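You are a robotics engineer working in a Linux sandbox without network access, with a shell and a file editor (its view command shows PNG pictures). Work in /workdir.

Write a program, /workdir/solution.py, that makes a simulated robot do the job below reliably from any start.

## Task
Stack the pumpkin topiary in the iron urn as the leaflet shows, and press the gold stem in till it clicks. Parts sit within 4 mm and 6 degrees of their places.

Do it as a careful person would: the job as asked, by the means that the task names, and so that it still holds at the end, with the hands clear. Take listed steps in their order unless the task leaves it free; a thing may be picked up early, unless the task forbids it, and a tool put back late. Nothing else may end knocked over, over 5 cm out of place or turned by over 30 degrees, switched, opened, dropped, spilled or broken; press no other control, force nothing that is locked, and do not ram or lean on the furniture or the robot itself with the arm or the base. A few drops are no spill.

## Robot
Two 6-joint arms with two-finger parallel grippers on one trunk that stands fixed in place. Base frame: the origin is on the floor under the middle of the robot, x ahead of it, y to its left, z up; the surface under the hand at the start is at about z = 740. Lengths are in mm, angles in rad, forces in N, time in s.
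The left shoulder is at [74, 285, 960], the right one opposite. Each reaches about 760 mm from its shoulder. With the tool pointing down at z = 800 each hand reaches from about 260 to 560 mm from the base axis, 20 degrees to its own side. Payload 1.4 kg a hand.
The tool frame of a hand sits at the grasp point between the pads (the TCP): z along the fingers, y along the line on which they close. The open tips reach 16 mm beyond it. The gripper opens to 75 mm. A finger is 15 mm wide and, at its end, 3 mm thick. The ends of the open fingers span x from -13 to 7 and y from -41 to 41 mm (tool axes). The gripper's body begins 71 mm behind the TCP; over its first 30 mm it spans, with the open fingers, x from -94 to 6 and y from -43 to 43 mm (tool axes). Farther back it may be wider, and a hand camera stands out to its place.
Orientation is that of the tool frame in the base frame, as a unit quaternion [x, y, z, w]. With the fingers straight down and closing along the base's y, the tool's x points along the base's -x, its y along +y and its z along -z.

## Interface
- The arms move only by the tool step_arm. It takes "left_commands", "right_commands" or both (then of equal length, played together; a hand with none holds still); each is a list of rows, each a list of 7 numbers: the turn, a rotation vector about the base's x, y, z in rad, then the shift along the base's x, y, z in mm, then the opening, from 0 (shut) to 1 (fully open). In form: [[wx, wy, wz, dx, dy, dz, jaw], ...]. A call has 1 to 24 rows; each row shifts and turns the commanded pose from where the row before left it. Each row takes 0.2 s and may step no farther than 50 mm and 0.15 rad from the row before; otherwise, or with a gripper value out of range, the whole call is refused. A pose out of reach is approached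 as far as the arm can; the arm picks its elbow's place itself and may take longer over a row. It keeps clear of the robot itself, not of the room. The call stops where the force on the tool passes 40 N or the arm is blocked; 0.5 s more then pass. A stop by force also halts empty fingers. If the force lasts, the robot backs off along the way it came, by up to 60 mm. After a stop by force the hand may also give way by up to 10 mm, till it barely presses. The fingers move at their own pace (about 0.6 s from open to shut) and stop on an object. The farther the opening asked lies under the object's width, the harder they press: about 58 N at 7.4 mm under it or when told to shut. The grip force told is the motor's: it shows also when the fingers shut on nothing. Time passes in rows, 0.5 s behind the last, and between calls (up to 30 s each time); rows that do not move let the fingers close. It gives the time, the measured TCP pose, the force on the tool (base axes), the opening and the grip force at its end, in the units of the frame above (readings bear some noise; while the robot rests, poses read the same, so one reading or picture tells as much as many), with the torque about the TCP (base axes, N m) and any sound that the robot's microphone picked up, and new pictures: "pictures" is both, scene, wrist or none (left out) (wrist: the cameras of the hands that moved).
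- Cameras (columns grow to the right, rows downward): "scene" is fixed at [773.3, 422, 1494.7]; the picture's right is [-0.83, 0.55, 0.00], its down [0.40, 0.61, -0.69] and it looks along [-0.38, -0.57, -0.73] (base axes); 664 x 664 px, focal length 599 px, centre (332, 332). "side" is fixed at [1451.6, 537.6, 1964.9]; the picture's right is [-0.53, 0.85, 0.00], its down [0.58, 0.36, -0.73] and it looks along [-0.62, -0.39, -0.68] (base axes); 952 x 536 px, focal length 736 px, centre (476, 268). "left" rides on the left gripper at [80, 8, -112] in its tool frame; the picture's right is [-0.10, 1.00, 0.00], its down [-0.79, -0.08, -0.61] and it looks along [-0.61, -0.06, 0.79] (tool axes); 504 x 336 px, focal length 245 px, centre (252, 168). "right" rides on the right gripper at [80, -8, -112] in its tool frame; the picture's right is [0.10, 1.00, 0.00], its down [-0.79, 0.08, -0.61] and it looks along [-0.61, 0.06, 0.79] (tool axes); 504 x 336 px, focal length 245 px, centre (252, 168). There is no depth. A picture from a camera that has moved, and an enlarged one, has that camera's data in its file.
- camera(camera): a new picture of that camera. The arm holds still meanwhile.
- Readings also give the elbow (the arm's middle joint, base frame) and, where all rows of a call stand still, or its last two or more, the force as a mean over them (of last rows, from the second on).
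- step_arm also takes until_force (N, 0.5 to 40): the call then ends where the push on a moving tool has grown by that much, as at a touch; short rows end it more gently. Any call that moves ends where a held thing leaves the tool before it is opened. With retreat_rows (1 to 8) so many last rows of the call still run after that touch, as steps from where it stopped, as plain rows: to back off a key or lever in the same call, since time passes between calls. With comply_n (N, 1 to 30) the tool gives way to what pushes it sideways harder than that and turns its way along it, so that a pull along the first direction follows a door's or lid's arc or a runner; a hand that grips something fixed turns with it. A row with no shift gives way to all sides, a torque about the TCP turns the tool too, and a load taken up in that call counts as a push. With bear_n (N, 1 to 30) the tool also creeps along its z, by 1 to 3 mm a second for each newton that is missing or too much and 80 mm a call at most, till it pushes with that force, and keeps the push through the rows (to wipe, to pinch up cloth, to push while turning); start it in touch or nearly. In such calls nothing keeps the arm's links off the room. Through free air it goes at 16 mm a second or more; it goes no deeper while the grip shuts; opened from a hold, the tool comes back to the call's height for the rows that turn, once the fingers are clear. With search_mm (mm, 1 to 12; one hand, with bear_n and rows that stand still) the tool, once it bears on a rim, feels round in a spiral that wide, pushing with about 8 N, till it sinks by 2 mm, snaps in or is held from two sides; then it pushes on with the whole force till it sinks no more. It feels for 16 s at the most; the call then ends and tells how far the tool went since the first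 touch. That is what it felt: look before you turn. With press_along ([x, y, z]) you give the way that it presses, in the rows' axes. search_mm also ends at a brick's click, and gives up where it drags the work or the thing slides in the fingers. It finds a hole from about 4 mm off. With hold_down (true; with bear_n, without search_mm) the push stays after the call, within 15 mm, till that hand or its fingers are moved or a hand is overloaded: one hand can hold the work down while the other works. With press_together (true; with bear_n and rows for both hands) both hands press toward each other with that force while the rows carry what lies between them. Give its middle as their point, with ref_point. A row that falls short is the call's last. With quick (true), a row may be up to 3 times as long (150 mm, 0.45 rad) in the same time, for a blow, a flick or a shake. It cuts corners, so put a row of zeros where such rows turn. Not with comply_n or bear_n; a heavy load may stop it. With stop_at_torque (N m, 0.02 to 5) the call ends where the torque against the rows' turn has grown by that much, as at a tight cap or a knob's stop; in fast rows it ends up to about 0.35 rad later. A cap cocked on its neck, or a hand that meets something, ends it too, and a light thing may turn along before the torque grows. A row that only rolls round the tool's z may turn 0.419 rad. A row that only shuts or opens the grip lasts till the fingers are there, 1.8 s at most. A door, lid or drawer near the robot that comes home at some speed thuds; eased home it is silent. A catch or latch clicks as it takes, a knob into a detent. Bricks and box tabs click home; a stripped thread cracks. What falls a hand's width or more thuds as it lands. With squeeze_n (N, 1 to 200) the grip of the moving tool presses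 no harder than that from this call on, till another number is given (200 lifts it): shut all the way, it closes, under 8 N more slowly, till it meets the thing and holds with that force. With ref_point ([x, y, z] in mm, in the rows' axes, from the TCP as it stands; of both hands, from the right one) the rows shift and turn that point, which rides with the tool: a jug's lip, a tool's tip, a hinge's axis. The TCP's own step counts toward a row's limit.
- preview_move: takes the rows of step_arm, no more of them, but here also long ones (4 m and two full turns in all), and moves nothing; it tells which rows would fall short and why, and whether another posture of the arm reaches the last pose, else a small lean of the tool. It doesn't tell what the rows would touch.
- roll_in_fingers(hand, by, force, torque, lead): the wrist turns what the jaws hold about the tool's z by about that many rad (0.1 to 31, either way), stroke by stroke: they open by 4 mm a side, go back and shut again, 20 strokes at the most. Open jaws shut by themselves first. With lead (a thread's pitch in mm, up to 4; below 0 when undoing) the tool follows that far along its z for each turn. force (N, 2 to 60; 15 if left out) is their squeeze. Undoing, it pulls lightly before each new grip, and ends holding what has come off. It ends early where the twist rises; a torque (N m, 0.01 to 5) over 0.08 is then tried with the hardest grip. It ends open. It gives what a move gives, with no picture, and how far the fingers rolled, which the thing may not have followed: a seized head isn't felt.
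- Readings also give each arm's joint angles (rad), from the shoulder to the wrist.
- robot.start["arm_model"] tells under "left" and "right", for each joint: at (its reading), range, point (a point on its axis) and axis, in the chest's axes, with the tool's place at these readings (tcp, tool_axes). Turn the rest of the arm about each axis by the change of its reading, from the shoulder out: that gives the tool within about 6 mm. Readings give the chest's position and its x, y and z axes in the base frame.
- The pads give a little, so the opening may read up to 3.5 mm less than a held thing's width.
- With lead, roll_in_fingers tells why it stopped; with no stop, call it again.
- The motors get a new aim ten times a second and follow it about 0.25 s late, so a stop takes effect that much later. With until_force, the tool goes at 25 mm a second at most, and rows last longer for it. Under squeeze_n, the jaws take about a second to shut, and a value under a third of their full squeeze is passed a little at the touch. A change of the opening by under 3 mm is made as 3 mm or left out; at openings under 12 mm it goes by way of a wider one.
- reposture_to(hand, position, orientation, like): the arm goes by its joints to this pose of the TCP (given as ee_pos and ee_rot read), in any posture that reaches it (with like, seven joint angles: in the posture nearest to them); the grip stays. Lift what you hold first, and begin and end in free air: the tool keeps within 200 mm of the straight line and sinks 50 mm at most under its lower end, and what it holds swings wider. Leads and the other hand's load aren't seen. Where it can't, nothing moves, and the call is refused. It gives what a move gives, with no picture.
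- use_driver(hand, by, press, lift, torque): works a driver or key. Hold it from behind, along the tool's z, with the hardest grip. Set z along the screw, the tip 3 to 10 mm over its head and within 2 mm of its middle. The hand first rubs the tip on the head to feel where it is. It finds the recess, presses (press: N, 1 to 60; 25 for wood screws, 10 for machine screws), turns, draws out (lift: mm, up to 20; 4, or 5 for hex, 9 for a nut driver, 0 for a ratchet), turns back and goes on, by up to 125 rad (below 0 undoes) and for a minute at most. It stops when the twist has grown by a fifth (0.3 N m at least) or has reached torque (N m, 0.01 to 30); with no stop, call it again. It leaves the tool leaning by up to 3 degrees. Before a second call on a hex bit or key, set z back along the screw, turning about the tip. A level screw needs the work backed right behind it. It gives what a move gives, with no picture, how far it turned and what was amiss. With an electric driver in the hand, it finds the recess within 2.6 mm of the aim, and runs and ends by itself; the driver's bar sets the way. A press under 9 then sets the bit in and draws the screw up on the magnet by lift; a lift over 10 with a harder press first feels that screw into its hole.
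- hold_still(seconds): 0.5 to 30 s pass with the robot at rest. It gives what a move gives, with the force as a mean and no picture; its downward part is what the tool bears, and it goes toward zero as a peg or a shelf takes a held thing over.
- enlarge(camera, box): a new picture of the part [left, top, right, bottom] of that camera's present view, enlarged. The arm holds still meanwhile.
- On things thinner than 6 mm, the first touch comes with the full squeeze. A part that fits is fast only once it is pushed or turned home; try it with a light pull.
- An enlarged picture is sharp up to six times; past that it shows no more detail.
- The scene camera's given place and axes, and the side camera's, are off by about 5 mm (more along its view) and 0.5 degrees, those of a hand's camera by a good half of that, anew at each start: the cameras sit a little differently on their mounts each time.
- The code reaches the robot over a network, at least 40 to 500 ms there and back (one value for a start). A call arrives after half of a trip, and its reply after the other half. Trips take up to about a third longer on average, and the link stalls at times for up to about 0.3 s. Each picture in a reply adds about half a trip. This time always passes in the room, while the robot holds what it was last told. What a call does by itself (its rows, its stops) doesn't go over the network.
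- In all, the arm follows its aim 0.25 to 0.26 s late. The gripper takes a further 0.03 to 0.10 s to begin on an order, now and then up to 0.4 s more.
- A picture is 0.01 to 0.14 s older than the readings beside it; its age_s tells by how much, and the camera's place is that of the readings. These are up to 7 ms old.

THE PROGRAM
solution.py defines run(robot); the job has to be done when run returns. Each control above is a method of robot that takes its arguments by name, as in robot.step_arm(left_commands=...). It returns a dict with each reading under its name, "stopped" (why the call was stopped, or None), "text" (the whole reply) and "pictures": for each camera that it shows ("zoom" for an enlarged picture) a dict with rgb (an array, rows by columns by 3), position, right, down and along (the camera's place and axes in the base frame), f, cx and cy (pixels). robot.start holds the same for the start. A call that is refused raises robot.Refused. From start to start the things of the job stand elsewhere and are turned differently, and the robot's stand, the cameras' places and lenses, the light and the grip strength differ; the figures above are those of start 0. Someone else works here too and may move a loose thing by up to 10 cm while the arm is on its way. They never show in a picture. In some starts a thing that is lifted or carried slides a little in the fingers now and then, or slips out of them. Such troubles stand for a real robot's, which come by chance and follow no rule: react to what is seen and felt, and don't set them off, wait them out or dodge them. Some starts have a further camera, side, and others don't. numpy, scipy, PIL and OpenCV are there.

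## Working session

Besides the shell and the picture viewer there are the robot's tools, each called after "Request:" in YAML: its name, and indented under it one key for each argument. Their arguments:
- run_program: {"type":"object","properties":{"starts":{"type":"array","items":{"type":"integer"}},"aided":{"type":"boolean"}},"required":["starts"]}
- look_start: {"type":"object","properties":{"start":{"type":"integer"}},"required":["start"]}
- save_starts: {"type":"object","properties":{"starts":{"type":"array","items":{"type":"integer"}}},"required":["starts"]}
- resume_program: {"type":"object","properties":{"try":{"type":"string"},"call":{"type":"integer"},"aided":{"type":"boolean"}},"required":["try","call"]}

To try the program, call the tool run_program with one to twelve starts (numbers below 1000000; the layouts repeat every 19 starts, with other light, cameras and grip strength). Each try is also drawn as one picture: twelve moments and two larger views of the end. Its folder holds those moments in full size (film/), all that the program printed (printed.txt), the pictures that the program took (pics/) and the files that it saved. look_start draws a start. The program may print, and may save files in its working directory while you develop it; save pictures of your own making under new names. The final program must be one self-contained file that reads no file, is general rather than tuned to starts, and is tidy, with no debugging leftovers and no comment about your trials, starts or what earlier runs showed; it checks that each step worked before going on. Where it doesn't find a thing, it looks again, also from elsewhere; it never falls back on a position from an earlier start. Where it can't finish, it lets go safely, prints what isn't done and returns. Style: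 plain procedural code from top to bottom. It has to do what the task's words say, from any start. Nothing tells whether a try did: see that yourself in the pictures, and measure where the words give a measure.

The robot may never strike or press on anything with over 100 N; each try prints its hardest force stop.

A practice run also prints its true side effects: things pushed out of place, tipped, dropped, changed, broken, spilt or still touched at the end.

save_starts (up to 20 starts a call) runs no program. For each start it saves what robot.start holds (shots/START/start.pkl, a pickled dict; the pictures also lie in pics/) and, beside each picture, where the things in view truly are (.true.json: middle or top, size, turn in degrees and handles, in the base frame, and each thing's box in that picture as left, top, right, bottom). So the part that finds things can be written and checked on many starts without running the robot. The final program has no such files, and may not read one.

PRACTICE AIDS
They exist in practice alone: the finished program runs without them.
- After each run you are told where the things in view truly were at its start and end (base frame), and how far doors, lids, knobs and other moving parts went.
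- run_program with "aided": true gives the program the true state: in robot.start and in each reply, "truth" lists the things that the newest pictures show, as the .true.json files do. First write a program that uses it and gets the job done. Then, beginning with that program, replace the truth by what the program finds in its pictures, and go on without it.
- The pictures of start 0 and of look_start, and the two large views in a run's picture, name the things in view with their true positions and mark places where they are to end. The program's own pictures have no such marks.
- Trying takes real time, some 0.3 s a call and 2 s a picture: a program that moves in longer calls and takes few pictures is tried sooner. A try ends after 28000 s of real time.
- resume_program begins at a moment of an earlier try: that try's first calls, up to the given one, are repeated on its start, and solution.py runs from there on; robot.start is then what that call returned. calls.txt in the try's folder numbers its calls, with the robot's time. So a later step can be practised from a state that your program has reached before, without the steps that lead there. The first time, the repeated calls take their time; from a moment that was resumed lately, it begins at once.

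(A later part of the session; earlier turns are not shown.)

```bash
cd /workdir && ls && wc -l parts/* && cat mk.sh && cat parts/8_job.py
```

```text
dev
exp
mk.sh
parts
pics
runs
shots
solution.py
src
start0
v
  135 parts/1_base.py
  150 parts/2_shapes.py
  185 parts/3_estimate.py
  308 parts/4_vision.py
   92 parts/5_find.py
  376 parts/6_plan.py
  147 parts/7_move.py
  408 parts/8_job.py
 1801 total
#!/bin/bash
cd /workdir; python - "$@" <<'P'
import glob,sys
s="\n\n".join(open(f).read().rstrip("\n")+"\n" for f in sorted(glob.glob('parts/[0-9]_*.py')))
for f in sys.argv[1:]: s+=open(f'dev/{f}.py').read()
open('solution.py','w').write(s)
P
# ---------------------------------------------------------------- the job

# The leaflet's steps: each part, and the height of its place over the urn's foot.
STACK = (("middle dowel", 79.5), ("red collar", 98), ("orange pumpkin", 112),
         ("second dowel", 145.5), ("yellow collar", 164), ("white pumpkin", 178),
         ("third dowel", 205.5), ("brown collar", 224), ("green pumpkin", 238), ("gold stem", 278))
ON_TABLE = ("red collar", "yellow collar", "orange pumpkin", "urn", "white pumpkin",
            "green pumpkin", "brown collar", "dowel holder", "stem rest")
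TABLE_MIDDLE = np.array([450.0, 0.0, TABLE])


def fixed_cameras():
    return [camera for camera in lenses if camera not in SIDE]


def watch(hand, target, keep_off, ahead=()):
    """Bring an arm to a high posture on its own side, with its camera on the target."""
    return any(travel(hand, joints) for joints in viewpoints(hand, target, keep_off, ahead)[:5])


def stack_top():
    """The highest thing of the stack, and the middle of its top."""
    names = ["urn"] + [name for name in found() if parents[name] == "urn"]
    tops = [carry(where(name), [(0, 0, extent(name)[2])])[0] for name in names]
    return max(zip(names, tops), key=lambda entry: entry[1][Z])


def rest(hand, ahead=()):
    """Take an arm out of the other one's way, to where it watches the stack."""
    target = stack_top()[1] if "urn" in poses else TABLE_MIDDLE
    return (watch(hand, target, 190, ahead) or watch(hand, target, 110, ahead)
            or watch(hand, TABLE_MIDDLE + (0, 400 * SIDE[hand], 0), 0, ahead))


def move_arm(hand, tool):
    """Bring the tool to a pose far off; if the other arm is in the way, that one goes first."""
    goal, other = joints_for(hand, tool), OTHER[hand]
    if not np.isfinite(goal).all():
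        return False
    ahead = np.linspace(read_joints(hand), goal, 7)[3:]
    balls = arm_balls(other, FULL_OPENING)
    if clearances(other, read_joints(other)[None], balls, ([], claim(hand, ahead)))[1].min() < 25:
        rest(other, ahead)
    return travel(hand, goal)


def search_for(names, cameras):
    """Seek these things in a whole picture of each camera; returns those still missing."""
    for camera in cameras:
        if any(name not in poses for name in names):
            picture = snapshot(camera)
            sight_all(picture)
            for name in names:
                if name not in poses:
                    seek(picture, name)
    return [name for name in names if name not in poses]


def search_around(names, rounds):
    """Go on seeking with the hands' cameras on ever other parts of the table."""
    for _ in range(rounds):
        for hand in SIDE:
            if any(name not in poses for name in names) and held(hand) is None:
                watch(hand, TABLE_MIDDLE + random.uniform((-220, -60, 0), (120, 400, 0)) * (1, SIDE[hand], 1), 0)
                search_for(names, [hand, "scene"])
                rest(hand)
    return [name for name in names if name not in poses]


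def find_stack(before):
    """The urn's moss, by which it is sought, may be covered: look for the stack near where it was."""
    assume("urn", before, None, doubt(30, 0.15, 0.15, 12))
    parts = ["urn"] + [name for name in found() if parents[name] == "urn"]
    return any([look(camera, *parts, margin=100) & set(parts) for camera in lenses])


def stand_in_holder(name, hole):
    assume(name, shift(hole, 0, 6), "dowel holder", doubt(0.4, 0.3, 1.0, 0.1))


def find_in_holder(name):
    """Look for a dowel in those holes of the holder that no other one is known to fill."""
    filled = [poses[other][X, 3] for other in found() if parents[other] == "dowel holder"]
    for hole in HOLES.values():
        if all(abs(hole - x) > 20 for x in filled):
            stand_in_holder(name, hole)
            if cross_check("left", name)[name] > 1:
                return True
            del poses[name]
    return False


def find_again(name, cameras):
    """Seek a thing that isn't where it was; of the turns that look alike it keeps the nearest."""
    before = where(name) if name in found() else None
    poses.pop(name, None)
    if search_for([name], cameras + fixed_cameras()):
        return find_stack(before) if name == "urn" else name in DOWELS and find_in_holder(name)
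    if before is not None and kind(name) in ("urn", "holder"):
        period = SYMMETRY[kind(name)]
        turn = heading(before) - heading(poses[name])
        poses[name] = poses[name] @ spin(Z, period * np.round(turn / period))
    return True


def survey():
    """Find the things, and get to know the arms' errors by them."""
    pictures = {camera: snapshot(camera) for camera in lenses}
    for hand in SIDE:
        sight(pictures[hand], TOOL[hand])
    places = leaflet_places()
    evidence = sum(leaflet_evidence(picture, places) for picture in pictures.values())
    assume("leaflet", places[evidence.argmax()], None, doubt(1, 1, 1, 1))
    for name in ON_TABLE:
        seek(pictures["scene"], name)
    for hand in SIDE:
        sight_all(pictures[hand])
    for hand in SIDE:
        rest(hand)
    search_for(ON_TABLE, fixed_cameras())
    for hand in SIDE:
        watch(hand, TABLE_MIDDLE + (-40, 170 * SIDE[hand], 0), 60)
        picture = snapshot(hand)
        sight(picture, TOOL[hand])
        sight_all(picture)
        for name in ON_TABLE:
            if name not in poses:
                seek(picture, name)
        rest(hand)
    search_for(ON_TABLE, list(lenses))
    search_around(ON_TABLE, 1)
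    missing = search_around([name for name in ON_TABLE if name != "stem rest"], 4)
    for name, hole in HOLES.items():
        stand_in_holder(name, hole)
    # The stem is small and much like wood, so it is sought once all else is accounted for.
    missing += search_around(search_for(["gold stem"], fixed_cameras() + list(SIDE)), 4)
    if not missing:
        now["area"] = ConvexHull([where(name)[:2, 3] for name in found()])
    return missing


def choose_front():
    """The urn's foot is square; count as its front the side that suits the stem best."""
    fronts = [poses["urn"] @ spin(Z, turn) for turn in (0, 90 * DEG)]
    name, height = STACK[-1]
    costs = [best_plan(name, front @ shift(0, 0, height), entry_of(name, height))[0] for front in fronts]
    poses["urn"] = fronts[int(np.argmin(costs))]


def place_of(height):
    """A place on the stack: upright, over the middle of what is now its top."""
    urn, top = where("urn"), stack_top()[1]
    return pose(urn[:3, :3], np.r_[top[:2], urn[Z, 3] + height])


def entry_of(name, height):
    """How far a part goes down from where it first meets the stack."""
    top = max(below + extent(part)[2] for part, below in (("urn", 0), *STACK) if below < height)
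    return top - height - extent(name)[1]


def pick(hand, name, grasp):
    """Come over a thing, check that it is still there, grip it and lift it."""
    def station(number):
        return pick_stations(name, where(name) @ grasp)[number]

    set_jaw(hand, open_width(name))
    if not move_arm(hand, station(2)):
        return False
    group = [name] + ["dowel holder"] * (parents[name] == "dowel holder")
    if not look(hand, *group) & set(group) and not sight_all(snapshot(hand)) & set(group):
        find_again(group[-1], [hand])
        return False
    if not reach(hand, station(2), 4) or not reach(hand, station(1), 2):
        return False
    if not look(hand, name) & set(group) or not reach(hand, station(0)):
        reach(hand, station(2), 3)
        return False
    support, draw = parents[name], draw_for(name)
    set_jaw(hand, 0, squeeze_n=60 if kind(name) == "stem" else 40)
    send(hand, [STILL] * 3)
    hand_over(name, TOOL[hand])
    if not holding(hand):
        let_go(hand, name, support)
        del poses[name]
        return False
    grip = grasp[:3, 3] + grasp[:3, 2] * 8
    poses[name][Y, 3] -= carry(poses[name], [grip])[0, Y]
    loosen(name, freedom(name) * (0.8 if kind(name) == "stem" else 0.35))
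    if support:
        loosen(support, doubt(1, 0, 0, 1))
    if draw:
        before = where(TOOL[hand])
        reach(hand, shift(draw) @ before, 2)
        poses[support][:2, 3] += gap(before, where(TOOL[hand]))[:2]
        loosen(support, doubt(3, 0, 0, 8))
    _, over, away = pick_stations(name, where(TOOL[hand]))
    if support:
        reach(hand, over, 1.5)
    reach(hand, away, 3)
    return holding(hand)


def lay_down(hand, name, spot, drop=0.0):
    """Put what the hand holds on the table; it may be let go a little above it."""
    if not move_arm(hand, tool_for(name, spot, drop + 30)) or not holding(hand):
        return False
    loosen(name, freedom(name) / 2)
    look(hand, name)
    if not reach(hand, tool_for(name, spot, drop + 8), 2):
        return False
    lower(hand, name, shift(0, 0, drop) @ spot, -9)
    if not holding(hand):
        return False
    let_go(hand, name, None)
    settled = pose(spot[:3, :3], np.r_[poses[name][:2, 3], spot[Z, 3]])
    assume(name, settled, None, resting_poses(name)[1] * (0.3, 0.3, 1, 1, 1, 1))
    look(hand, name)
    return True


def sink(hand):
    """Bring the hand as low as it can go straight down, short of the table and of other things."""
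    tools = shift(0, 0, -np.arange(0.0, 500, 4)) @ where(TOOL[hand])
    joints = joints_for(hand, tools)
    balls = np.r_[arm_balls(hand, FULL_OPENING), load_balls(hand)]
    centres, room = clearances(hand, joints, balls, surroundings(hand))
    free = (np.minimum(room, centres[..., Z] - balls[:, 4] - TABLE).min(1) > 3) & (spare(joints) > 0)
    reach(hand, tools[max(free.argmin() - 1, 0)], 3)


def put_aside(hand):
    """Free a hand of what it holds, if it can be done on a free spot; else forget where that is."""
    name = held(hand)
    send(hand, [STILL] * 4)
    for drop in (0, 0, 4, 4, 12, 30):
        if holding(hand):
            spots = free_spots(name, 400)
            seats = shift(0, 0, drop) @ spots, norm(spots[:, :3, 3] - where(name)[:3, 3], axis=1) / 300
            cost, seat = placing_costs(hand, name, inv(poses[name])[None], seats, 16, obstacles(name))
            if np.isfinite(cost[0]) and lay_down(hand, name, shift(0, 0, -drop) @ seat[0], drop):
                return
    if holding(hand):
        rest(hand)
        sink(hand)
    del poses[name]
    set_jaw(hand, FULL_OPENING)


def cross_check(hand, *names):
    """See these things from the hand and from elsewhere, till two cameras have shown each."""
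    counts = dict.fromkeys(names, 0)
    for camera in [hand, OTHER[hand]] + fixed_cameras():
        if min(counts.values()) < 2:
            for name in look(camera, *names) & set(names):
                counts[name] += 1
    return counts


def line_up(hand, name, height):
    """Hold a part just over its place, by what the cameras show; returns its seat, or None."""
    base, entry, clearance = stack_top()[0], entry_of(name, height), 14
    for _ in range(4):
        frames, penalties = seats_at(name, place_of(height), lax=True)
        penalties = penalties + [0.3 * norm(gap(where(name), frame)[3:]) for frame in frames]
        cost, seat = placing_costs(hand, name, inv(poses[name])[None], (frames, penalties), entry,
                                   obstacles(name, base))
        if not np.isfinite(cost[0]):
            return None
        turn, tool = inv(place_of(height)) @ seat[0], tool_for(name, seat[0], entry + clearance)
        step = gap(where(TOOL[hand]), tool)
        if norm(step[:3]) + 150 * norm(step[3:]) > 30:
            move_arm(hand, tool)
        if not holding(hand) or not reach(hand, tool, 2 if clearance > 5 else 1):
            return None
        loosen(name, freedom(name) * (0.5 if clearance > 5 else 0.15))
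        views = cross_check(hand, name, base)
        if not views[base]:
            find_again("urn", [OTHER[hand]])
        if not views[name] or not views[base]:
            return None
        miss = gap(where(name), place_of(height) @ turn)
        if clearance <= 5 and norm(miss[:2]) < 2.5 and norm(miss[3:]) < 3 * DEG:
            break
        clearance = 5 if norm(miss[:2]) < 7 and norm(miss[3:]) < 5 * DEG else 14
    return place_of(height) @ turn


def unsettle():
    """A touch may shift and turn whatever is on the stack."""
    loosen("urn", doubt(0.3, 0, 0, 0.3))
    for name in found():
        if parents[name] == "urn":
            loosen(name, freedom(name) * (0.9, 0.9, 0.2, 0.4, 0.4, 0.5))


def centre(hand, name, seat):
    """Bring a part that is on the stack onto the urn's axis, so that the play doesn't add up."""
    offset = where("urn")[:2, 3] - seat[:2, 3]
    reach(hand, tool_for(name, shift(*offset) @ seat, 0.8), 0.6)


def centre_top(hand, seat):
    """Once the stem has clicked in, the top pumpkin moves with it: set both straight."""
    stem, pumpkin = "gold stem", "green pumpkin"
    under = shift(0, 0, -extent(pumpkin)[2]) @ spin(Z, heading(relative(pumpkin, stem)[0]))
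    assume(pumpkin, under, stem, doubt(0.2, 0.2, 0.3, 3))
    for _ in range(2):
        loosen(stem, freedom(stem) / 2)
        if cross_check(hand, stem, pumpkin)[pumpkin] < 2 or misfit(stem, STACK[-1][1]) < 0.3:
            return
        centre(hand, stem, upright(where(stem), seat[Z, 3]))
        unsettle()


def insert(hand, name, height):
    """Set a held part on the stack; if it doesn't go down all the way, lift it and aim anew."""
    stem, entry = kind(name) == "stem", entry_of(name, height)
    for _ in range(5):
        if not holding(hand) or (stem and now[hand + "_opening"] > grip_width(name) + 1):
            break
        seat = line_up(hand, name, height)
        if seat is None or not reach(hand, tool_for(name, seat, entry + 3.5), 0.6):
            continue
        now["clicked"] = False
        lower(hand, name, seat, entry)
        if stem:
            press(hand, name, seat)
        unsettle()
        if now["clicked"] if stem else holding(hand) and height_over(name, seat) < 2.5:
            centre_top(hand, seat) if stem else centre(hand, name, seat)
            let_go(hand, name, "urn")
            poses[name] = upright(poses[name], height)
            loosen(name, doubt(0.5, 1.0, 1.5, 2))
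            return True
        reach(hand, shift(0, 0, entry + 12 - height_over(name, seat)) @ where(TOOL[hand]), 3)
    return False


def misfit(name, height):
    """How far a part is from its place, as a share of the 4 mm and 6 degrees allowed."""
    frame = relative(name, "urn")[0]
    return max(norm(frame[:3, 3] - (0, 0, height)) / 4, lean(frame) / (6 * DEG))


def watch_stack():
    """Keep both hands' cameras on the stack as it grows."""
    for hand in SIDE:
        points = carry(inv(where(hand)), stack_top()[1] + [(0, 0, -20), (0, 0, 50)])
        if not in_view(lenses[hand], project(lenses[hand], points), 25).all():
            rest(hand)


def add_part(name, height):
    """Bring one part to its place, and see that it sits there."""
    allowed = 0.75
    for _ in range(10):
        for lost in [thing for thing in ("dowel holder", name) if thing not in poses]:
            if not find_again(lost, list(SIDE)) and search_around([lost], 3):
                return False
        watch_stack()
        cost, hand, grasp, spot = best_plan(name, place_of(height), entry_of(name, height))
        if not np.isfinite(cost):
            for hand in SIDE:
                rest(hand)
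                sight_all(snapshot(hand))
            if parents[name] is None:
                del poses[name]
            continue
        moved = pick(hand, name, grasp) and (insert(hand, name, height) if spot is None
                                             else lay_down(hand, name, spot))
        if not moved:
            now["failed"].setdefault((hand, name), []).append(grasp)
        if held(hand):
            put_aside(hand)
        stacked = moved and spot is None
        views = cross_check(hand, name)[name] if stacked else 0
        rest(hand)
        if stacked and kind(name) == "stem":
            return True
        if stacked and not views and not cross_check(hand, name)[name]:
            del poses[name]
        elif stacked and misfit(name, height) < allowed:
            return True
        elif stacked:
            allowed = min(allowed + 0.15, 1)
    return False


def run(robot):
    begin(robot)
    missing = survey()
    if missing:
        print("Not done: nothing is stacked, as these were not found:", ", ".join(missing))
        return
    choose_front()
    for number, (name, height) in enumerate(STACK):
        if not add_part(name, height):
            print("Not done:", ", ".join(part for part, _ in STACK[number:]))
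            return
    shown = {name: height for name, height in STACK if name not in DOWELS}
    for camera in lenses:
        look(camera, "urn", *shown)
    askew = [name for name, height in shown.items() if misfit(name, height) > 1]
    if askew:
        print("Not done: the stem has clicked in, but these sit askew:", ", ".join(askew))
    else:
        print("The topiary is stacked and the stem has clicked in.")
```

```bash
cd /workdir && cat parts/5_find.py parts/6_plan.py
```

```text
# ---------------------------------------------------------------- finding things

SYMMETRY = {"urn": 90 * DEG, "collar": 60 * DEG, "pumpkin": 36 * DEG, "holder": 180 * DEG,
            "rest": 0, "dowel": 0, "stem": 180 * DEG}


def kind(name):
    return name.split()[-1]


def attitudes(name):
    """The ways a thing rests on a table at the origin, and the turn after which each repeats."""
    if kind(name) == "stem":
        return [(shift(0, 11 * side, 9.6) @ spin(X, side * 105.5 * DEG) @ spin(Z, side * 30 * DEG),
                 360 * DEG) for side in (1, -1)]
    if kind(name) == "dowel":
        return [(shift(0, 23.5, 4.9) @ spin(X, 90 * DEG), 180 * DEG)]
    return [(np.eye(4), SYMMETRY[kind(name)])]


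def resting_poses(name):
    """Poses near enough to any way that the thing may rest, and the doubt about each."""
    small = kind(name) in ("stem", "dowel")
    rests = [spin(Z, yaw) @ attitude for attitude, period in attitudes(name)
             for yaw in np.arange(0, max(period - 0.01, 0.01), (20 if small else 12) * DEG)]
    if kind(name) == "stem":
        return rests, doubt(15, 0.7, 6, 10)
    return rests, doubt(15, 0.15, 0.15, 8 if len(rests) > 1 else 0.1)


def candidates(picture, name):
    """Places on the table where the picture shows a patch of the thing's colour and size."""
    into, colour = inv(where(picture["camera"])), tint(picture, paint_of(name)).copy()
    for other in found():
        points = carry(into @ where(other), MESHES[other]["points"])
        if points[:, 2].min() > 20:
            hull = cv2.convexHull(project(picture, points).astype(np.int32))
            cv2.fillConvexPoly(colour, hull, 0)
            cv2.polylines(colour, [hull], True, 0, 3)
    radius, height = {"urn": (40, 95), "collar": (45, 3), "pumpkin": (28, 25), "holder": (50, 18),
                      "rest": (20, 12), "dowel": (13, 5), "stem": (13, 7)}[kind(name)]
    xs, ys = np.arange(100, 900, 2.5), np.arange(-750, 750, 2.5)
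    spots = np.c_[(*grid(xs, ys), np.full(len(xs) * len(ys), TABLE + height))]
    plan = sample(colour, project(picture, carry(into, spots)).reshape(len(xs), len(ys), 2))
    score = (cv2.GaussianBlur(plan, (0, 0), 0.55 * radius / 2.5)
             - cv2.GaussianBlur(plan, (0, 0), 1.2 * radius / 2.5))
    peaks = (score == cv2.dilate(score, np.ones((15, 15)))) & (score > max(0.1, score.max() / 3))
    return spots[peaks.ravel()][np.argsort(-score[peaks])[:3]]


def seek(picture, name):
    """Find a thing anew in a whole picture, checking each candidate on an enlarged one."""
    camera = picture["camera"]
    poses.pop(name, None)
    rests, deviations = resting_poses(name)
    needed = {"holder": 0.8, "rest": 0.7, "dowel": 0.65, "stem": 0.58}.get(kind(name), 0.5)
    for x, y, _ in candidates(picture, name):
        guesses = [shift(x, y, TABLE) @ rest for rest in rests]
        points = np.vstack([carry(guess, MESHES[name]["points"][::3]) for guess in guesses])
        box = box_around(camera, points, 25)
        if box is not None:
            close = snapshot(camera, box)
            assume(name, guesses[0], None, deviations)
            fit = best_fit(close, name, guesses, np.zeros(6), scenery(camera))
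            if (fit and fit["support"] > needed and fit["colour"] > 0.35 and fit["share"] > 0.55
                    and fit["surprise"] < 30):
                accept(close, name, fit)
                return True
            del poses[name]
    return False


def leaflet_places():
    x, y, turn = grid(np.arange(300, 1000, 15), np.arange(-700, 700, 20), np.arange(-45, 46, 5))
    return shift(x, y, TABLE) @ spin(Z, np.arctan2(y, x) / 2 + (turn - 90) * DEG)


def leaflet_evidence(picture, places):
    """How well the picture shows a white board, with table around its foot, at each place."""
    across, up = grid(np.linspace(-195, 195, 7), (12, 60, 150, 260))
    board = carry(LEAFLET_FACE, np.c_[across, 0 * up, up])
    around = np.r_[np.c_[np.linspace(-195, 195, 7), np.full(7, -18), np.zeros(7)],
                   carry(LEAFLET_FACE, [(x, 0, z) for x in (-230, 230) for z in (5, 40, 80, 120)])]
    white, blue = tint(picture, "white"), tint(picture, "table")
    frames, evidence = (inv(where(picture["camera"])) @ places).astype(np.float32), 0
    for points, votes in ((board, 0.5 * white - 2 * blue), (around, blue - white)):
        pixels = project(picture, carry(frames, points.astype(np.float32)))
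        u, v = np.moveaxis(np.clip(pixels, 0, picture["size"] - 1).astype(int), -1, 0)
        evidence = evidence + (cv2.blur(votes, (3, 3))[v, u] * in_view(picture, pixels)).sum(1)
    return evidence


# ---------------------------------------------------------------- room to move

FINGER_BALLS = 30
random = np.random.default_rng(0)


def extent(name):
    """A thing's greatest radius, and the heights of its foot and its top."""
    points = MESHES[name]["points"]
    return norm(points[:, :2], axis=1).max(), points[:, 2].min(), points[:, 2].max()


def prism(frame, bottom, top, radius=0.0, half_x=0.0, half_y=0.0):
    """An upright box with rounded sides: a cylinder, or a plain box."""
    return inv(frame @ shift(0, 0, (bottom + top) / 2)), (half_x, half_y, (top - bottom) / 2, radius)


def bulk(name):
    frame, (radius, foot, top) = where(name), extent(name)
    if name == "leaflet":
        return [prism(frame @ LEAFLET_FACE, -5, 310, 10, 210, 0),
                prism(frame @ shift(0, 135, 0), 0, 140, 10, 210, 65)]
    return {"urn": [prism(frame, 0, top, 50), prism(frame, 0, 15, 0, 42, 42)],
            "collar": [prism(frame, 0, 2.8, radius), prism(frame, 0, top, 18.2)],
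            "pumpkin": [prism(frame, 0, top, 0.8 * radius), prism(frame, 0, 0.85 * top, radius)],
            "holder": [prism(frame, 0, top, 0, 80, 25)],
            "stem": [prism(frame @ shift(2, 0, 0), foot, top, 10, 2)],
            }.get(kind(name), [prism(frame, foot, top, radius)])


def distances(points, prisms):
    """How far each point is from the nearest of the prisms."""
    points = points.astype(np.float32)
    nearest = np.full(points.shape[:-1], 999, np.float32)
    for frame, (half_x, half_y, half_z, radius) in prisms:
        x, y, z = np.moveaxis(np.abs(carry(frame.astype(np.float32), points)), -1, 0)
        out = np.hypot(np.maximum(x - half_x, 0), np.maximum(y - half_y, 0)) - radius
        nearest = np.minimum(nearest, np.hypot(np.maximum(out, 0), np.maximum(z - half_z, 0)))
    return nearest


def held(hand):
    return next((name for name in found() if parents[name] == TOOL[hand]), None)


def obstacles(*ignored):
    """What an arm has to avoid, as prisms and as balls (x, y, z, radius): the things alone."""
    return [piece for name in found() if name not in ignored for piece in bulk(name)], np.zeros((0, 4))


def claim(hand, joints):
    """The balls that an arm claims in one or more postures."""
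    balls = arm_balls(hand, FULL_OPENING)
    balls = balls[(balls[:, 4] > 10) | (balls[:, 3] > 10)]
    centres = balls_at(hand, joints, balls).reshape(-1, 3)
    return np.c_[centres, np.resize(balls[:, 4] + 20, len(centres))]


def surroundings(hand, ignored=None, ahead=()):
    """The things and the other arm, where it is and in the postures that it has ahead."""
    postures = np.array([read_joints(OTHER[hand]), *ahead])
    return obstacles(ignored, held(hand))[0], claim(OTHER[hand], postures)


def load_balls(hand):
    """Balls that cover what the hand holds."""
    name = held(hand)
    if name is None:
        return np.zeros((0, 5))
    radius, foot, top = extent(name)
    if kind(name) == "collar":
        angle = np.arange(12) * 30 * DEG
        centres, size = np.c_[np.cos(angle), np.sin(angle), 0 * angle] * (radius - 6) + (0, 0, 3), 6
    elif kind(name) == "pumpkin":
        centres, size = [(0, 0, top / 2)], radius
    else:
        size = min(radius, 10)
        centres = [(0, 0, z) for z in np.linspace(foot + size / 2, top - size / 2, 4)]
    return np.array([(6, *centre, size) for centre in carry(poses[name], centres)])


def clearances(hand, joints, balls, around):
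    """For a stack of postures: each ball's centre, and its room to all but the table."""
    prisms, others, sizes = around[0], around[1][:, :3], around[1][:, 3]
    centres, outer = balls_at(hand, joints, balls), balls[:, 0] >= 3
    room = distances(centres, prisms)
    squares = (centres ** 2).sum(-1)[..., None] + (others ** 2).sum(-1) - 2 * centres @ others.T
    room = np.minimum(room, (np.sqrt(np.abs(squares)) - sizes).min(-1, initial=999))
    # The robot keeps clear of itself by its readings, as if the fingers were wide open.
    stand = [prism(PLATFORM, -30, 30, 0, 120, 430), prism(shift(-40), 870, 1600, 35)]
    column = [prism(shoulder(hand), -90, 40, 48)]
    links = shoulder(hand) @ link_frames(joints)
    opened = np.r_[arm_balls(hand, FULL_OPENING)[:FINGER_BALLS], balls[FINGER_BALLS:]]
    frames = links[:, balls[:, 0].astype(int)]
    as_read = (frames[..., :3, :3] @ opened[:, 1:4, None])[..., 0] + frames[..., :3, 3]
    as_true = carry(shoulder(hand) @ inv(poses[hand + " base"]), centres)
    for points in (as_read, as_true):
        room = np.minimum(room, distances(points, stand) - 4)
        upper_arm = distances(carry(inv(links[:, 1]), points), [prism(shift(), 0, UPPER_ARM, 40)])
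        own = np.minimum(distances(points, column), upper_arm)
        room = np.where(outer, np.minimum(room, own), room)
    return centres, room - balls[:, 4]


def find_path(hand, goal, direct):
    """Postures from the present one to the goal with room between them, or None."""
    start, around = read_joints(hand), surroundings(hand)
    balls = np.r_[arm_balls(hand, now[hand + "_opening"]), load_balls(hand)]

    def room_at(joints):
        centres, room = clearances(hand, joints, balls, around)
        return centres, np.minimum(room, centres[..., 2] - balls[:, 4] - TABLE)

    ends, end_room = room_at(np.array([start, goal]))

    def roomy(joints):
        """Near the two ends the arm may be about as close to things as it is there."""
        centres, room = room_at(joints)
        away = norm(centres - ends[:, None], axis=-1)
        allowed = np.minimum(0.8 * end_room[:, None], 15) - 2 + 0.08 * away
        return (room > np.minimum(allowed.min(0), 22)).all(1)

    def length(a, b):
        return np.abs(b - a) @ (450, 450, 350, 200, 170, 110)

    def free(a, b):
        return roomy(np.linspace(a, b, int(length(a, b) / 22) + 2)).all()

    if direct and free(start, goal):
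        return [start, goal]
    vias = start + random.beta(0.5, 0.5, (1500, 1)) * (goal - start)
    vias += random.normal((0, -0.2, 0, 0, 0, 0), 0.4, (1500, 6)) * random.uniform(0.15, 1.3, (1500, 1))
    vias = vias[(spare(vias) > 0.03) & (vias[:, 2] > 0.75)]
    vias = vias[roomy(vias)][:300]
    trees = [[start]], [[goal]]
    vias = vias[np.argsort(length(start, vias) + length(vias, goal))]
    for count, via in enumerate(np.r_[vias[:180:3], vias]):
        joins = []
        for tree in trees:
            near = tree[:1] + sorted(tree[1:], key=lambda path: length(path[-1], via))[:2 * (count > 60)]
            joins.append(next((path + [via] for path in near if free(path[-1], via)), None))
            tree += [joins[-1]] * bool(joins[-1])
        if all(joins):
            path, short = joins[0] + joins[1][-2::-1], [0]
            while short[-1] < len(path) - 1:
                last, skips = short[-1], range(len(path) - 1, short[-1] + 1, -1)
                short.append(next((i for i in skips if i - last < len(path) - 1
                                   and free(path[last], path[i])), last + 1))
            return [path[i] for i in short]
    return None


def strain(joints):
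    """The cost of a posture: near a joint's limit, swung aside, stretched or with a bent wrist."""
    margins = np.minimum(joints - JOINT_LOW, JOINT_HIGH - joints)
    cost = (np.clip(1 - margins / 0.35, 0, None) ** 2).sum(-1)
    cost += joints ** 2 @ (0.15, 0, 0, 0, 0.3, 0.1)
    cost += np.minimum(joints[..., 2:3] - (1.3, 0.8), 0) ** 2 @ (0.4, 10)
    return np.where(spare(joints) > 0.03, cost, np.inf)


def cheapest(costs, count):
    return np.argsort(costs)[:min(count, np.isfinite(costs).sum())]


def viewpoints(hand, target, keep_off, ahead):
    """High postures on the arm's own side, best first, from which its camera sees the target."""
    spots = random.uniform((170, 60, 980), (520, 650, 1280), (5000, 3)) * (1, SIDE[hand], 1)
    ray = target - spots
    frames = (shift(*spots.T) @ spin(Z, np.arctan2(ray[:, 1], ray[:, 0]))
              @ spin(Y, np.arctan2(norm(ray[:, :2], axis=1), ray[:, 2]))
              @ spin(Z, np.pi / 2 + random.uniform(-1.2, 1.2, len(ray))) @ spin(X, -19 * DEG))
    joints = joints_for(hand, frames @ inv(poses[hand]))
    balls = np.r_[arm_balls(hand, FULL_OPENING), load_balls(hand)]
    aside = np.minimum(-SIDE[hand] * ray[:, 1] - 300, SIDE[hand] * spots[:, 1] - 260)
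    costs = strain(joints) + norm(ray, axis=1) / 400 + spots[:, 2] / 500 + np.maximum(-aside, 0) / 100
    joints = joints[cheapest(costs, 900)]
    if len(joints):
        centres, room = clearances(hand, joints, balls, surroundings(hand, None, ahead))
        apart = norm(centres[..., :2] - target[:2], axis=-1) - balls[:, 4]
        joints = joints[(room.min(1) > 36) & (apart.min(1) > keep_off)
                        & ((centres[..., 2] - balls[:, 4]).min(1) > TABLE + 130)]
    return joints


# ---------------------------------------------------------------- choosing grasps

def grip_width(name):
    return {"dowel": 9.8, "collar": 36.0, "stem": 13.0}.get(kind(name), 2 * extent(name)[0])


def open_width(name):
    return min(FULL_OPENING, grip_width(name) + (12 if kind(name) == "stem" else 18))


def hover_height(name):
    return 0.5 * extent(name)[2] + 33 if kind(name) == "pumpkin" else 40.0


def grasps(hand, name):
    """Tool poses in the thing's frame that pinch it across its axis, each with a cost."""
    slopes, cants, depths = np.arange(-44, 60, 2), [0], [10.0]
    if kind(name) == "pumpkin":
        slopes, cants, depths = np.arange(-60, 95, 6), [-26, -14, 0, 14, 26], [5.0]
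    elif kind(name) != "collar":
        slopes, depths = np.arange(-150, 155, 5), [8.5, 11, 13.5]
    rises = [-10.5, 0, 4] if kind(name) == "stem" else [0]
    azimuth, slope, cant, depth, rise = grid(np.arange(0, 360, 9) * DEG, slopes * DEG,
                                             np.array(cants) * DEG, depths, rises)
    height = {"dowel": 32.0, "stem": 12.5 + rise, "pumpkin": extent(name)[2] / 2 + 1,
              "collar": 4.4 + 5.5 * np.cos(slope) + 6 * np.abs(np.sin(slope))}[kind(name)]
    tools = (shift(0, 0, height) @ spin(Z, azimuth) @ spin(X, cant) @ spin(Y, -slope) @ DOWN
             @ shift(-0.5, 0, -depth))
    liked = 70 * DEG if kind(name) == "stem" else 27 * DEG
    costs = (slope - liked) ** 2 + 12 * cant ** 2 + 0.15 * (depth - depths[0])
    if kind(name) == "stem":
        # Either the pads keep clear of the flange or, just to move the stem, they take it by that.
        pad = np.linspace([(6.6, 0, 15), (0, 0, 15), (-6.8, 0, 14)],
                          [(6.6, 0, -12), (-11, 0, -12), (-29, 0, -12)], 10).reshape(-1, 3)
        room = distances(carry(tools, pad), [prism(shift(), -11, 3.5, 9.7)]).min(1)
        by_neck = np.where(room > 0.5, 0.05 * rise + 2 * np.clip(1 - room / 2.5, 0, 1) ** 2, np.inf)
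        costs += np.where(rise < 0, 5, by_neck)
    for grasp in now["failed"].get((hand, name), ()):
        costs += 0.5 * np.exp(-((tools - grasp)[:, :3, :3] ** 2).sum((1, 2)) / 0.4)
    return tools, costs


def way_out(tools, height):
    """Where open fingers withdraw to: up, and back along the tool."""
    return shift(0, 0, 0.6 * height) @ tools @ shift(0, 0, -0.6 * height)


def draw_for(name):
    """How far to slide the holder out by its middle dowel: by the robot's platform none lifts."""
    if name != "middle dowel" or "dowel holder" not in poses or parents[name] != "dowel holder":
        return 0
    holder, others = where("dowel holder"), obstacles("dowel holder", *DOWELS)[0]
    nearest = carry(holder, [(hole, 0, 0) for hole in HOLES.values()])[:, X].min()
    rim = carry(holder, np.c_[(*grid(np.linspace(-80, 80, 9), (-25, 25), 10),)])
    return next((draw for draw in np.arange(min(202 - nearest, 30), 6, -4)
                 if distances(rim + (draw, 0, 0), others).min() > 5), 0)


def pick_stations(name, tools):
    """The grasp, a pose straight over it, and the one where the hand arrives and leaves."""
    height, draw = hover_height(name), draw_for(name)
    top = way_out(tools, height) if kind(name) == "dowel" else shift(0, 0, height) @ tools
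    stations = [tools, shift(0, 0, 0.5 * height) @ tools, top]
    return stations + [shift(draw) @ station for station in stations if draw]


def place_stations(name, tools, entry):
    return [tools, shift(0, 0, entry + 14) @ tools, way_out(tools, hover_height(name))]


def station_costs(hand, name, stations, around=None):
    """The cost of bringing the hand to each row of stations; room counts if `around` is given."""
    balls, postures = arm_balls(hand, open_width(name)), []
    body = balls[(balls[:, 0] == 6) & (balls[:, 4] > 10)]
    lowest = (stations[0][:, Z] @ np.c_[body[:, 1:4], np.ones(len(body))].T - body[:, 4]).min(1)
    closing = np.abs(stations[0][:, Z, Y])
    cost = np.where((closing > 0.45) | (stations[0][:, Z, Z] > 0.4) | (lowest < TABLE), np.inf, 0)
    if kind(name) in ("dowel", "stem"):
        cost += 25 * closing ** 2
    for tools in stations:
        usable = np.isfinite(cost)
        postures.append(np.zeros((len(cost), 6)))
        postures[-1][usable] = joints_for(hand, tools[usable])
        cost[usable] += strain(postures[-1][usable]) / len(stations)
    for joints in postures if around else ():
        usable = np.isfinite(cost)
        if usable.any():
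            centres, room = clearances(hand, joints[usable], balls, around)
            over_table = centres[..., 2] - balls[:, 4] - TABLE
            # A fingertip that touches the table at first rises again as the fingers shut.
            over_table[:, :FINGER_BALLS] += 4 * closing[usable, None]
            wide = np.minimum(room, over_table)[:, FINGER_BALLS:].min(1)
            fine = room[:, :FINGER_BALLS].min(1)
            tight = np.clip(1 - wide / 25, 0, 1) ** 2 + np.clip(1 - fine / 6, 0, 1) ** 2
            blocked = np.minimum(room, over_table).min(1) < 0.4
            cost[usable] += np.where(blocked, np.inf, tight)
    return cost


def placing_costs(hand, name, tools, seats, entry, around):
    """For each grasp: the cost of putting the thing at the best of the seats, and that seat."""
    frames, penalties = seats
    rough = [station_costs(hand, name, place_stations(name, frame @ tools, entry)) for frame in frames]
    tried = np.argsort(rough + penalties[:, None], 0)[:max(1, 2000 // len(tools))]
    stations = place_stations(name, (frames[tried] @ tools).reshape(-1, 4, 4), entry)
    costs = station_costs(hand, name, stations, around).reshape(tried.shape) + penalties[tried]
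    return costs.min(0), frames[tried[costs.argmin(0), np.arange(len(tools))]]


def picking_costs(hand, name, start, tools, costs, around, count):
    """The grasps' costs with that of the pick added; only the likeliest are checked for room."""
    rough = costs + station_costs(hand, name, pick_stations(name, start @ tools))
    usable, total = cheapest(rough, count), np.full(len(costs), np.inf)
    if len(usable):
        stations = pick_stations(name, start @ tools[usable])
        total[usable] = costs[usable] + station_costs(hand, name, stations, around)
    return total


def seats_at(name, frame, lax=False):
    """The poses that the leaflet allows at a place, and if lax slightly worse ones; with costs."""
    yaws = np.arange(0, 359 * DEG, SYMMETRY[kind(name)] or 20 * DEG)
    exact = frame @ spin(Z, yaws)
    if not lax:
        return exact, np.zeros(len(exact))
    yaw, toward = grid(yaws, np.arange(0, 360, 45) * DEG)
    tilted = frame @ spin(Z, toward) @ spin(Y, 3 * DEG) @ spin(Z, yaw - toward)
    turned = frame @ spin(Z, np.arange(7, 360, 15) * DEG)
    return np.r_[exact, tilted, turned], np.repeat([0, 2, 6], [len(exact), len(tilted), len(turned)])


def free_spots(name, count):
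    """Poses at which the thing could rest on a free part of the table, among the others."""
    spots = random.uniform(now["area"].min_bound, now["area"].max_bound, (30 * count, 2))
    inside = (np.c_[spots, np.ones(len(spots))] @ now["area"].equations.T < 0).all(1)
    spots = np.c_[spots, np.full(len(spots), TABLE + 10)][inside]
    others = [piece for other in found() if other != name for piece in bulk(other)]
    spots = spots[distances(spots, others) > max(extent(name)[0], 25) + 20][:count]
    rests = [attitude for attitude, _ in attitudes(name)]
    if parents[name] is None:
        rests.append(shift(*-poses[name][:2, 3], -TABLE) @ poses[name])
    yaw, roll = random.uniform(0, 2 * np.pi, (2, len(spots)))
    return (shift(spots[:, 0], spots[:, 1], TABLE) @ spin(Z, yaw)
            @ random.choice(rests, len(spots))
            @ spin(Z, roll * (kind(name) == "dowel")))


def best_transfer(name, seats, entry):
    """The best single grasp that takes the thing to a seat, as (cost, hand, grasp, None)."""
    plans, around = [(np.inf, None, None, None)], obstacles(name)
    for hand in SIDE:
        tools, costs = grasps(hand, name)
        picking = picking_costs(hand, name, where(name), tools, costs, around, 1500)
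        usable = cheapest(picking, 900)
        if len(usable):
            total = picking[usable] + placing_costs(hand, name, tools[usable], seats, entry, around)[0]
            plans.append((total.min(), hand, tools[usable[total.argmin()]], None))
    return min(plans, key=lambda plan: plan[0])


def best_detour(name, seats, entry):
    """The best way to lay the thing down for a better grasp, as (cost, hand, grasp, spot)."""
    spots, around = free_spots(name, 200), obstacles(name)
    onward, plans = np.full(len(spots), np.inf), [(np.inf, None, None, None)]
    for hand in SIDE:
        tools, costs = grasps(hand, name)
        costs = costs + placing_costs(hand, name, tools, seats, entry, around)[0]
        tools, costs = tools[np.isfinite(costs)], costs[np.isfinite(costs)]
        for i, spot in enumerate(spots):
            onward[i] = picking_costs(hand, name, spot, tools, costs, around, 40).min(initial=onward[i])
    for hand in SIDE:
        tools, costs = grasps(hand, name)
        picking = picking_costs(hand, name, where(name), tools, 0.3 * costs, around, 1500)
        usable = cheapest(picking, 150)
        for i in cheapest(onward, 80 if len(usable) else 0):
            there = (spots[i:i + 1], np.zeros(1))
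            total = picking[usable] + placing_costs(hand, name, tools[usable], there, 16, around)[0]
            cost = onward[i] + total.min() / 2 + 0.8
            plans.append((cost, hand, tools[usable[total.argmin()]], spots[i]))
    return min(plans, key=lambda plan: plan[0])


def best_plan(name, place, entry):
    """The next move that brings the thing toward its place; if there is none, at infinite cost."""
    plans = []
    for planner, lax, enough in ((best_transfer, False, 2.5), (best_detour, False, 4),
                                 (best_transfer, True, 9), (best_detour, True, np.inf)):
        plans.append(planner(name, seats_at(name, place, lax), entry))
        if min(plan[0] for plan in plans) < enough:
            break
    return min(plans, key=lambda plan: plan[0])
```

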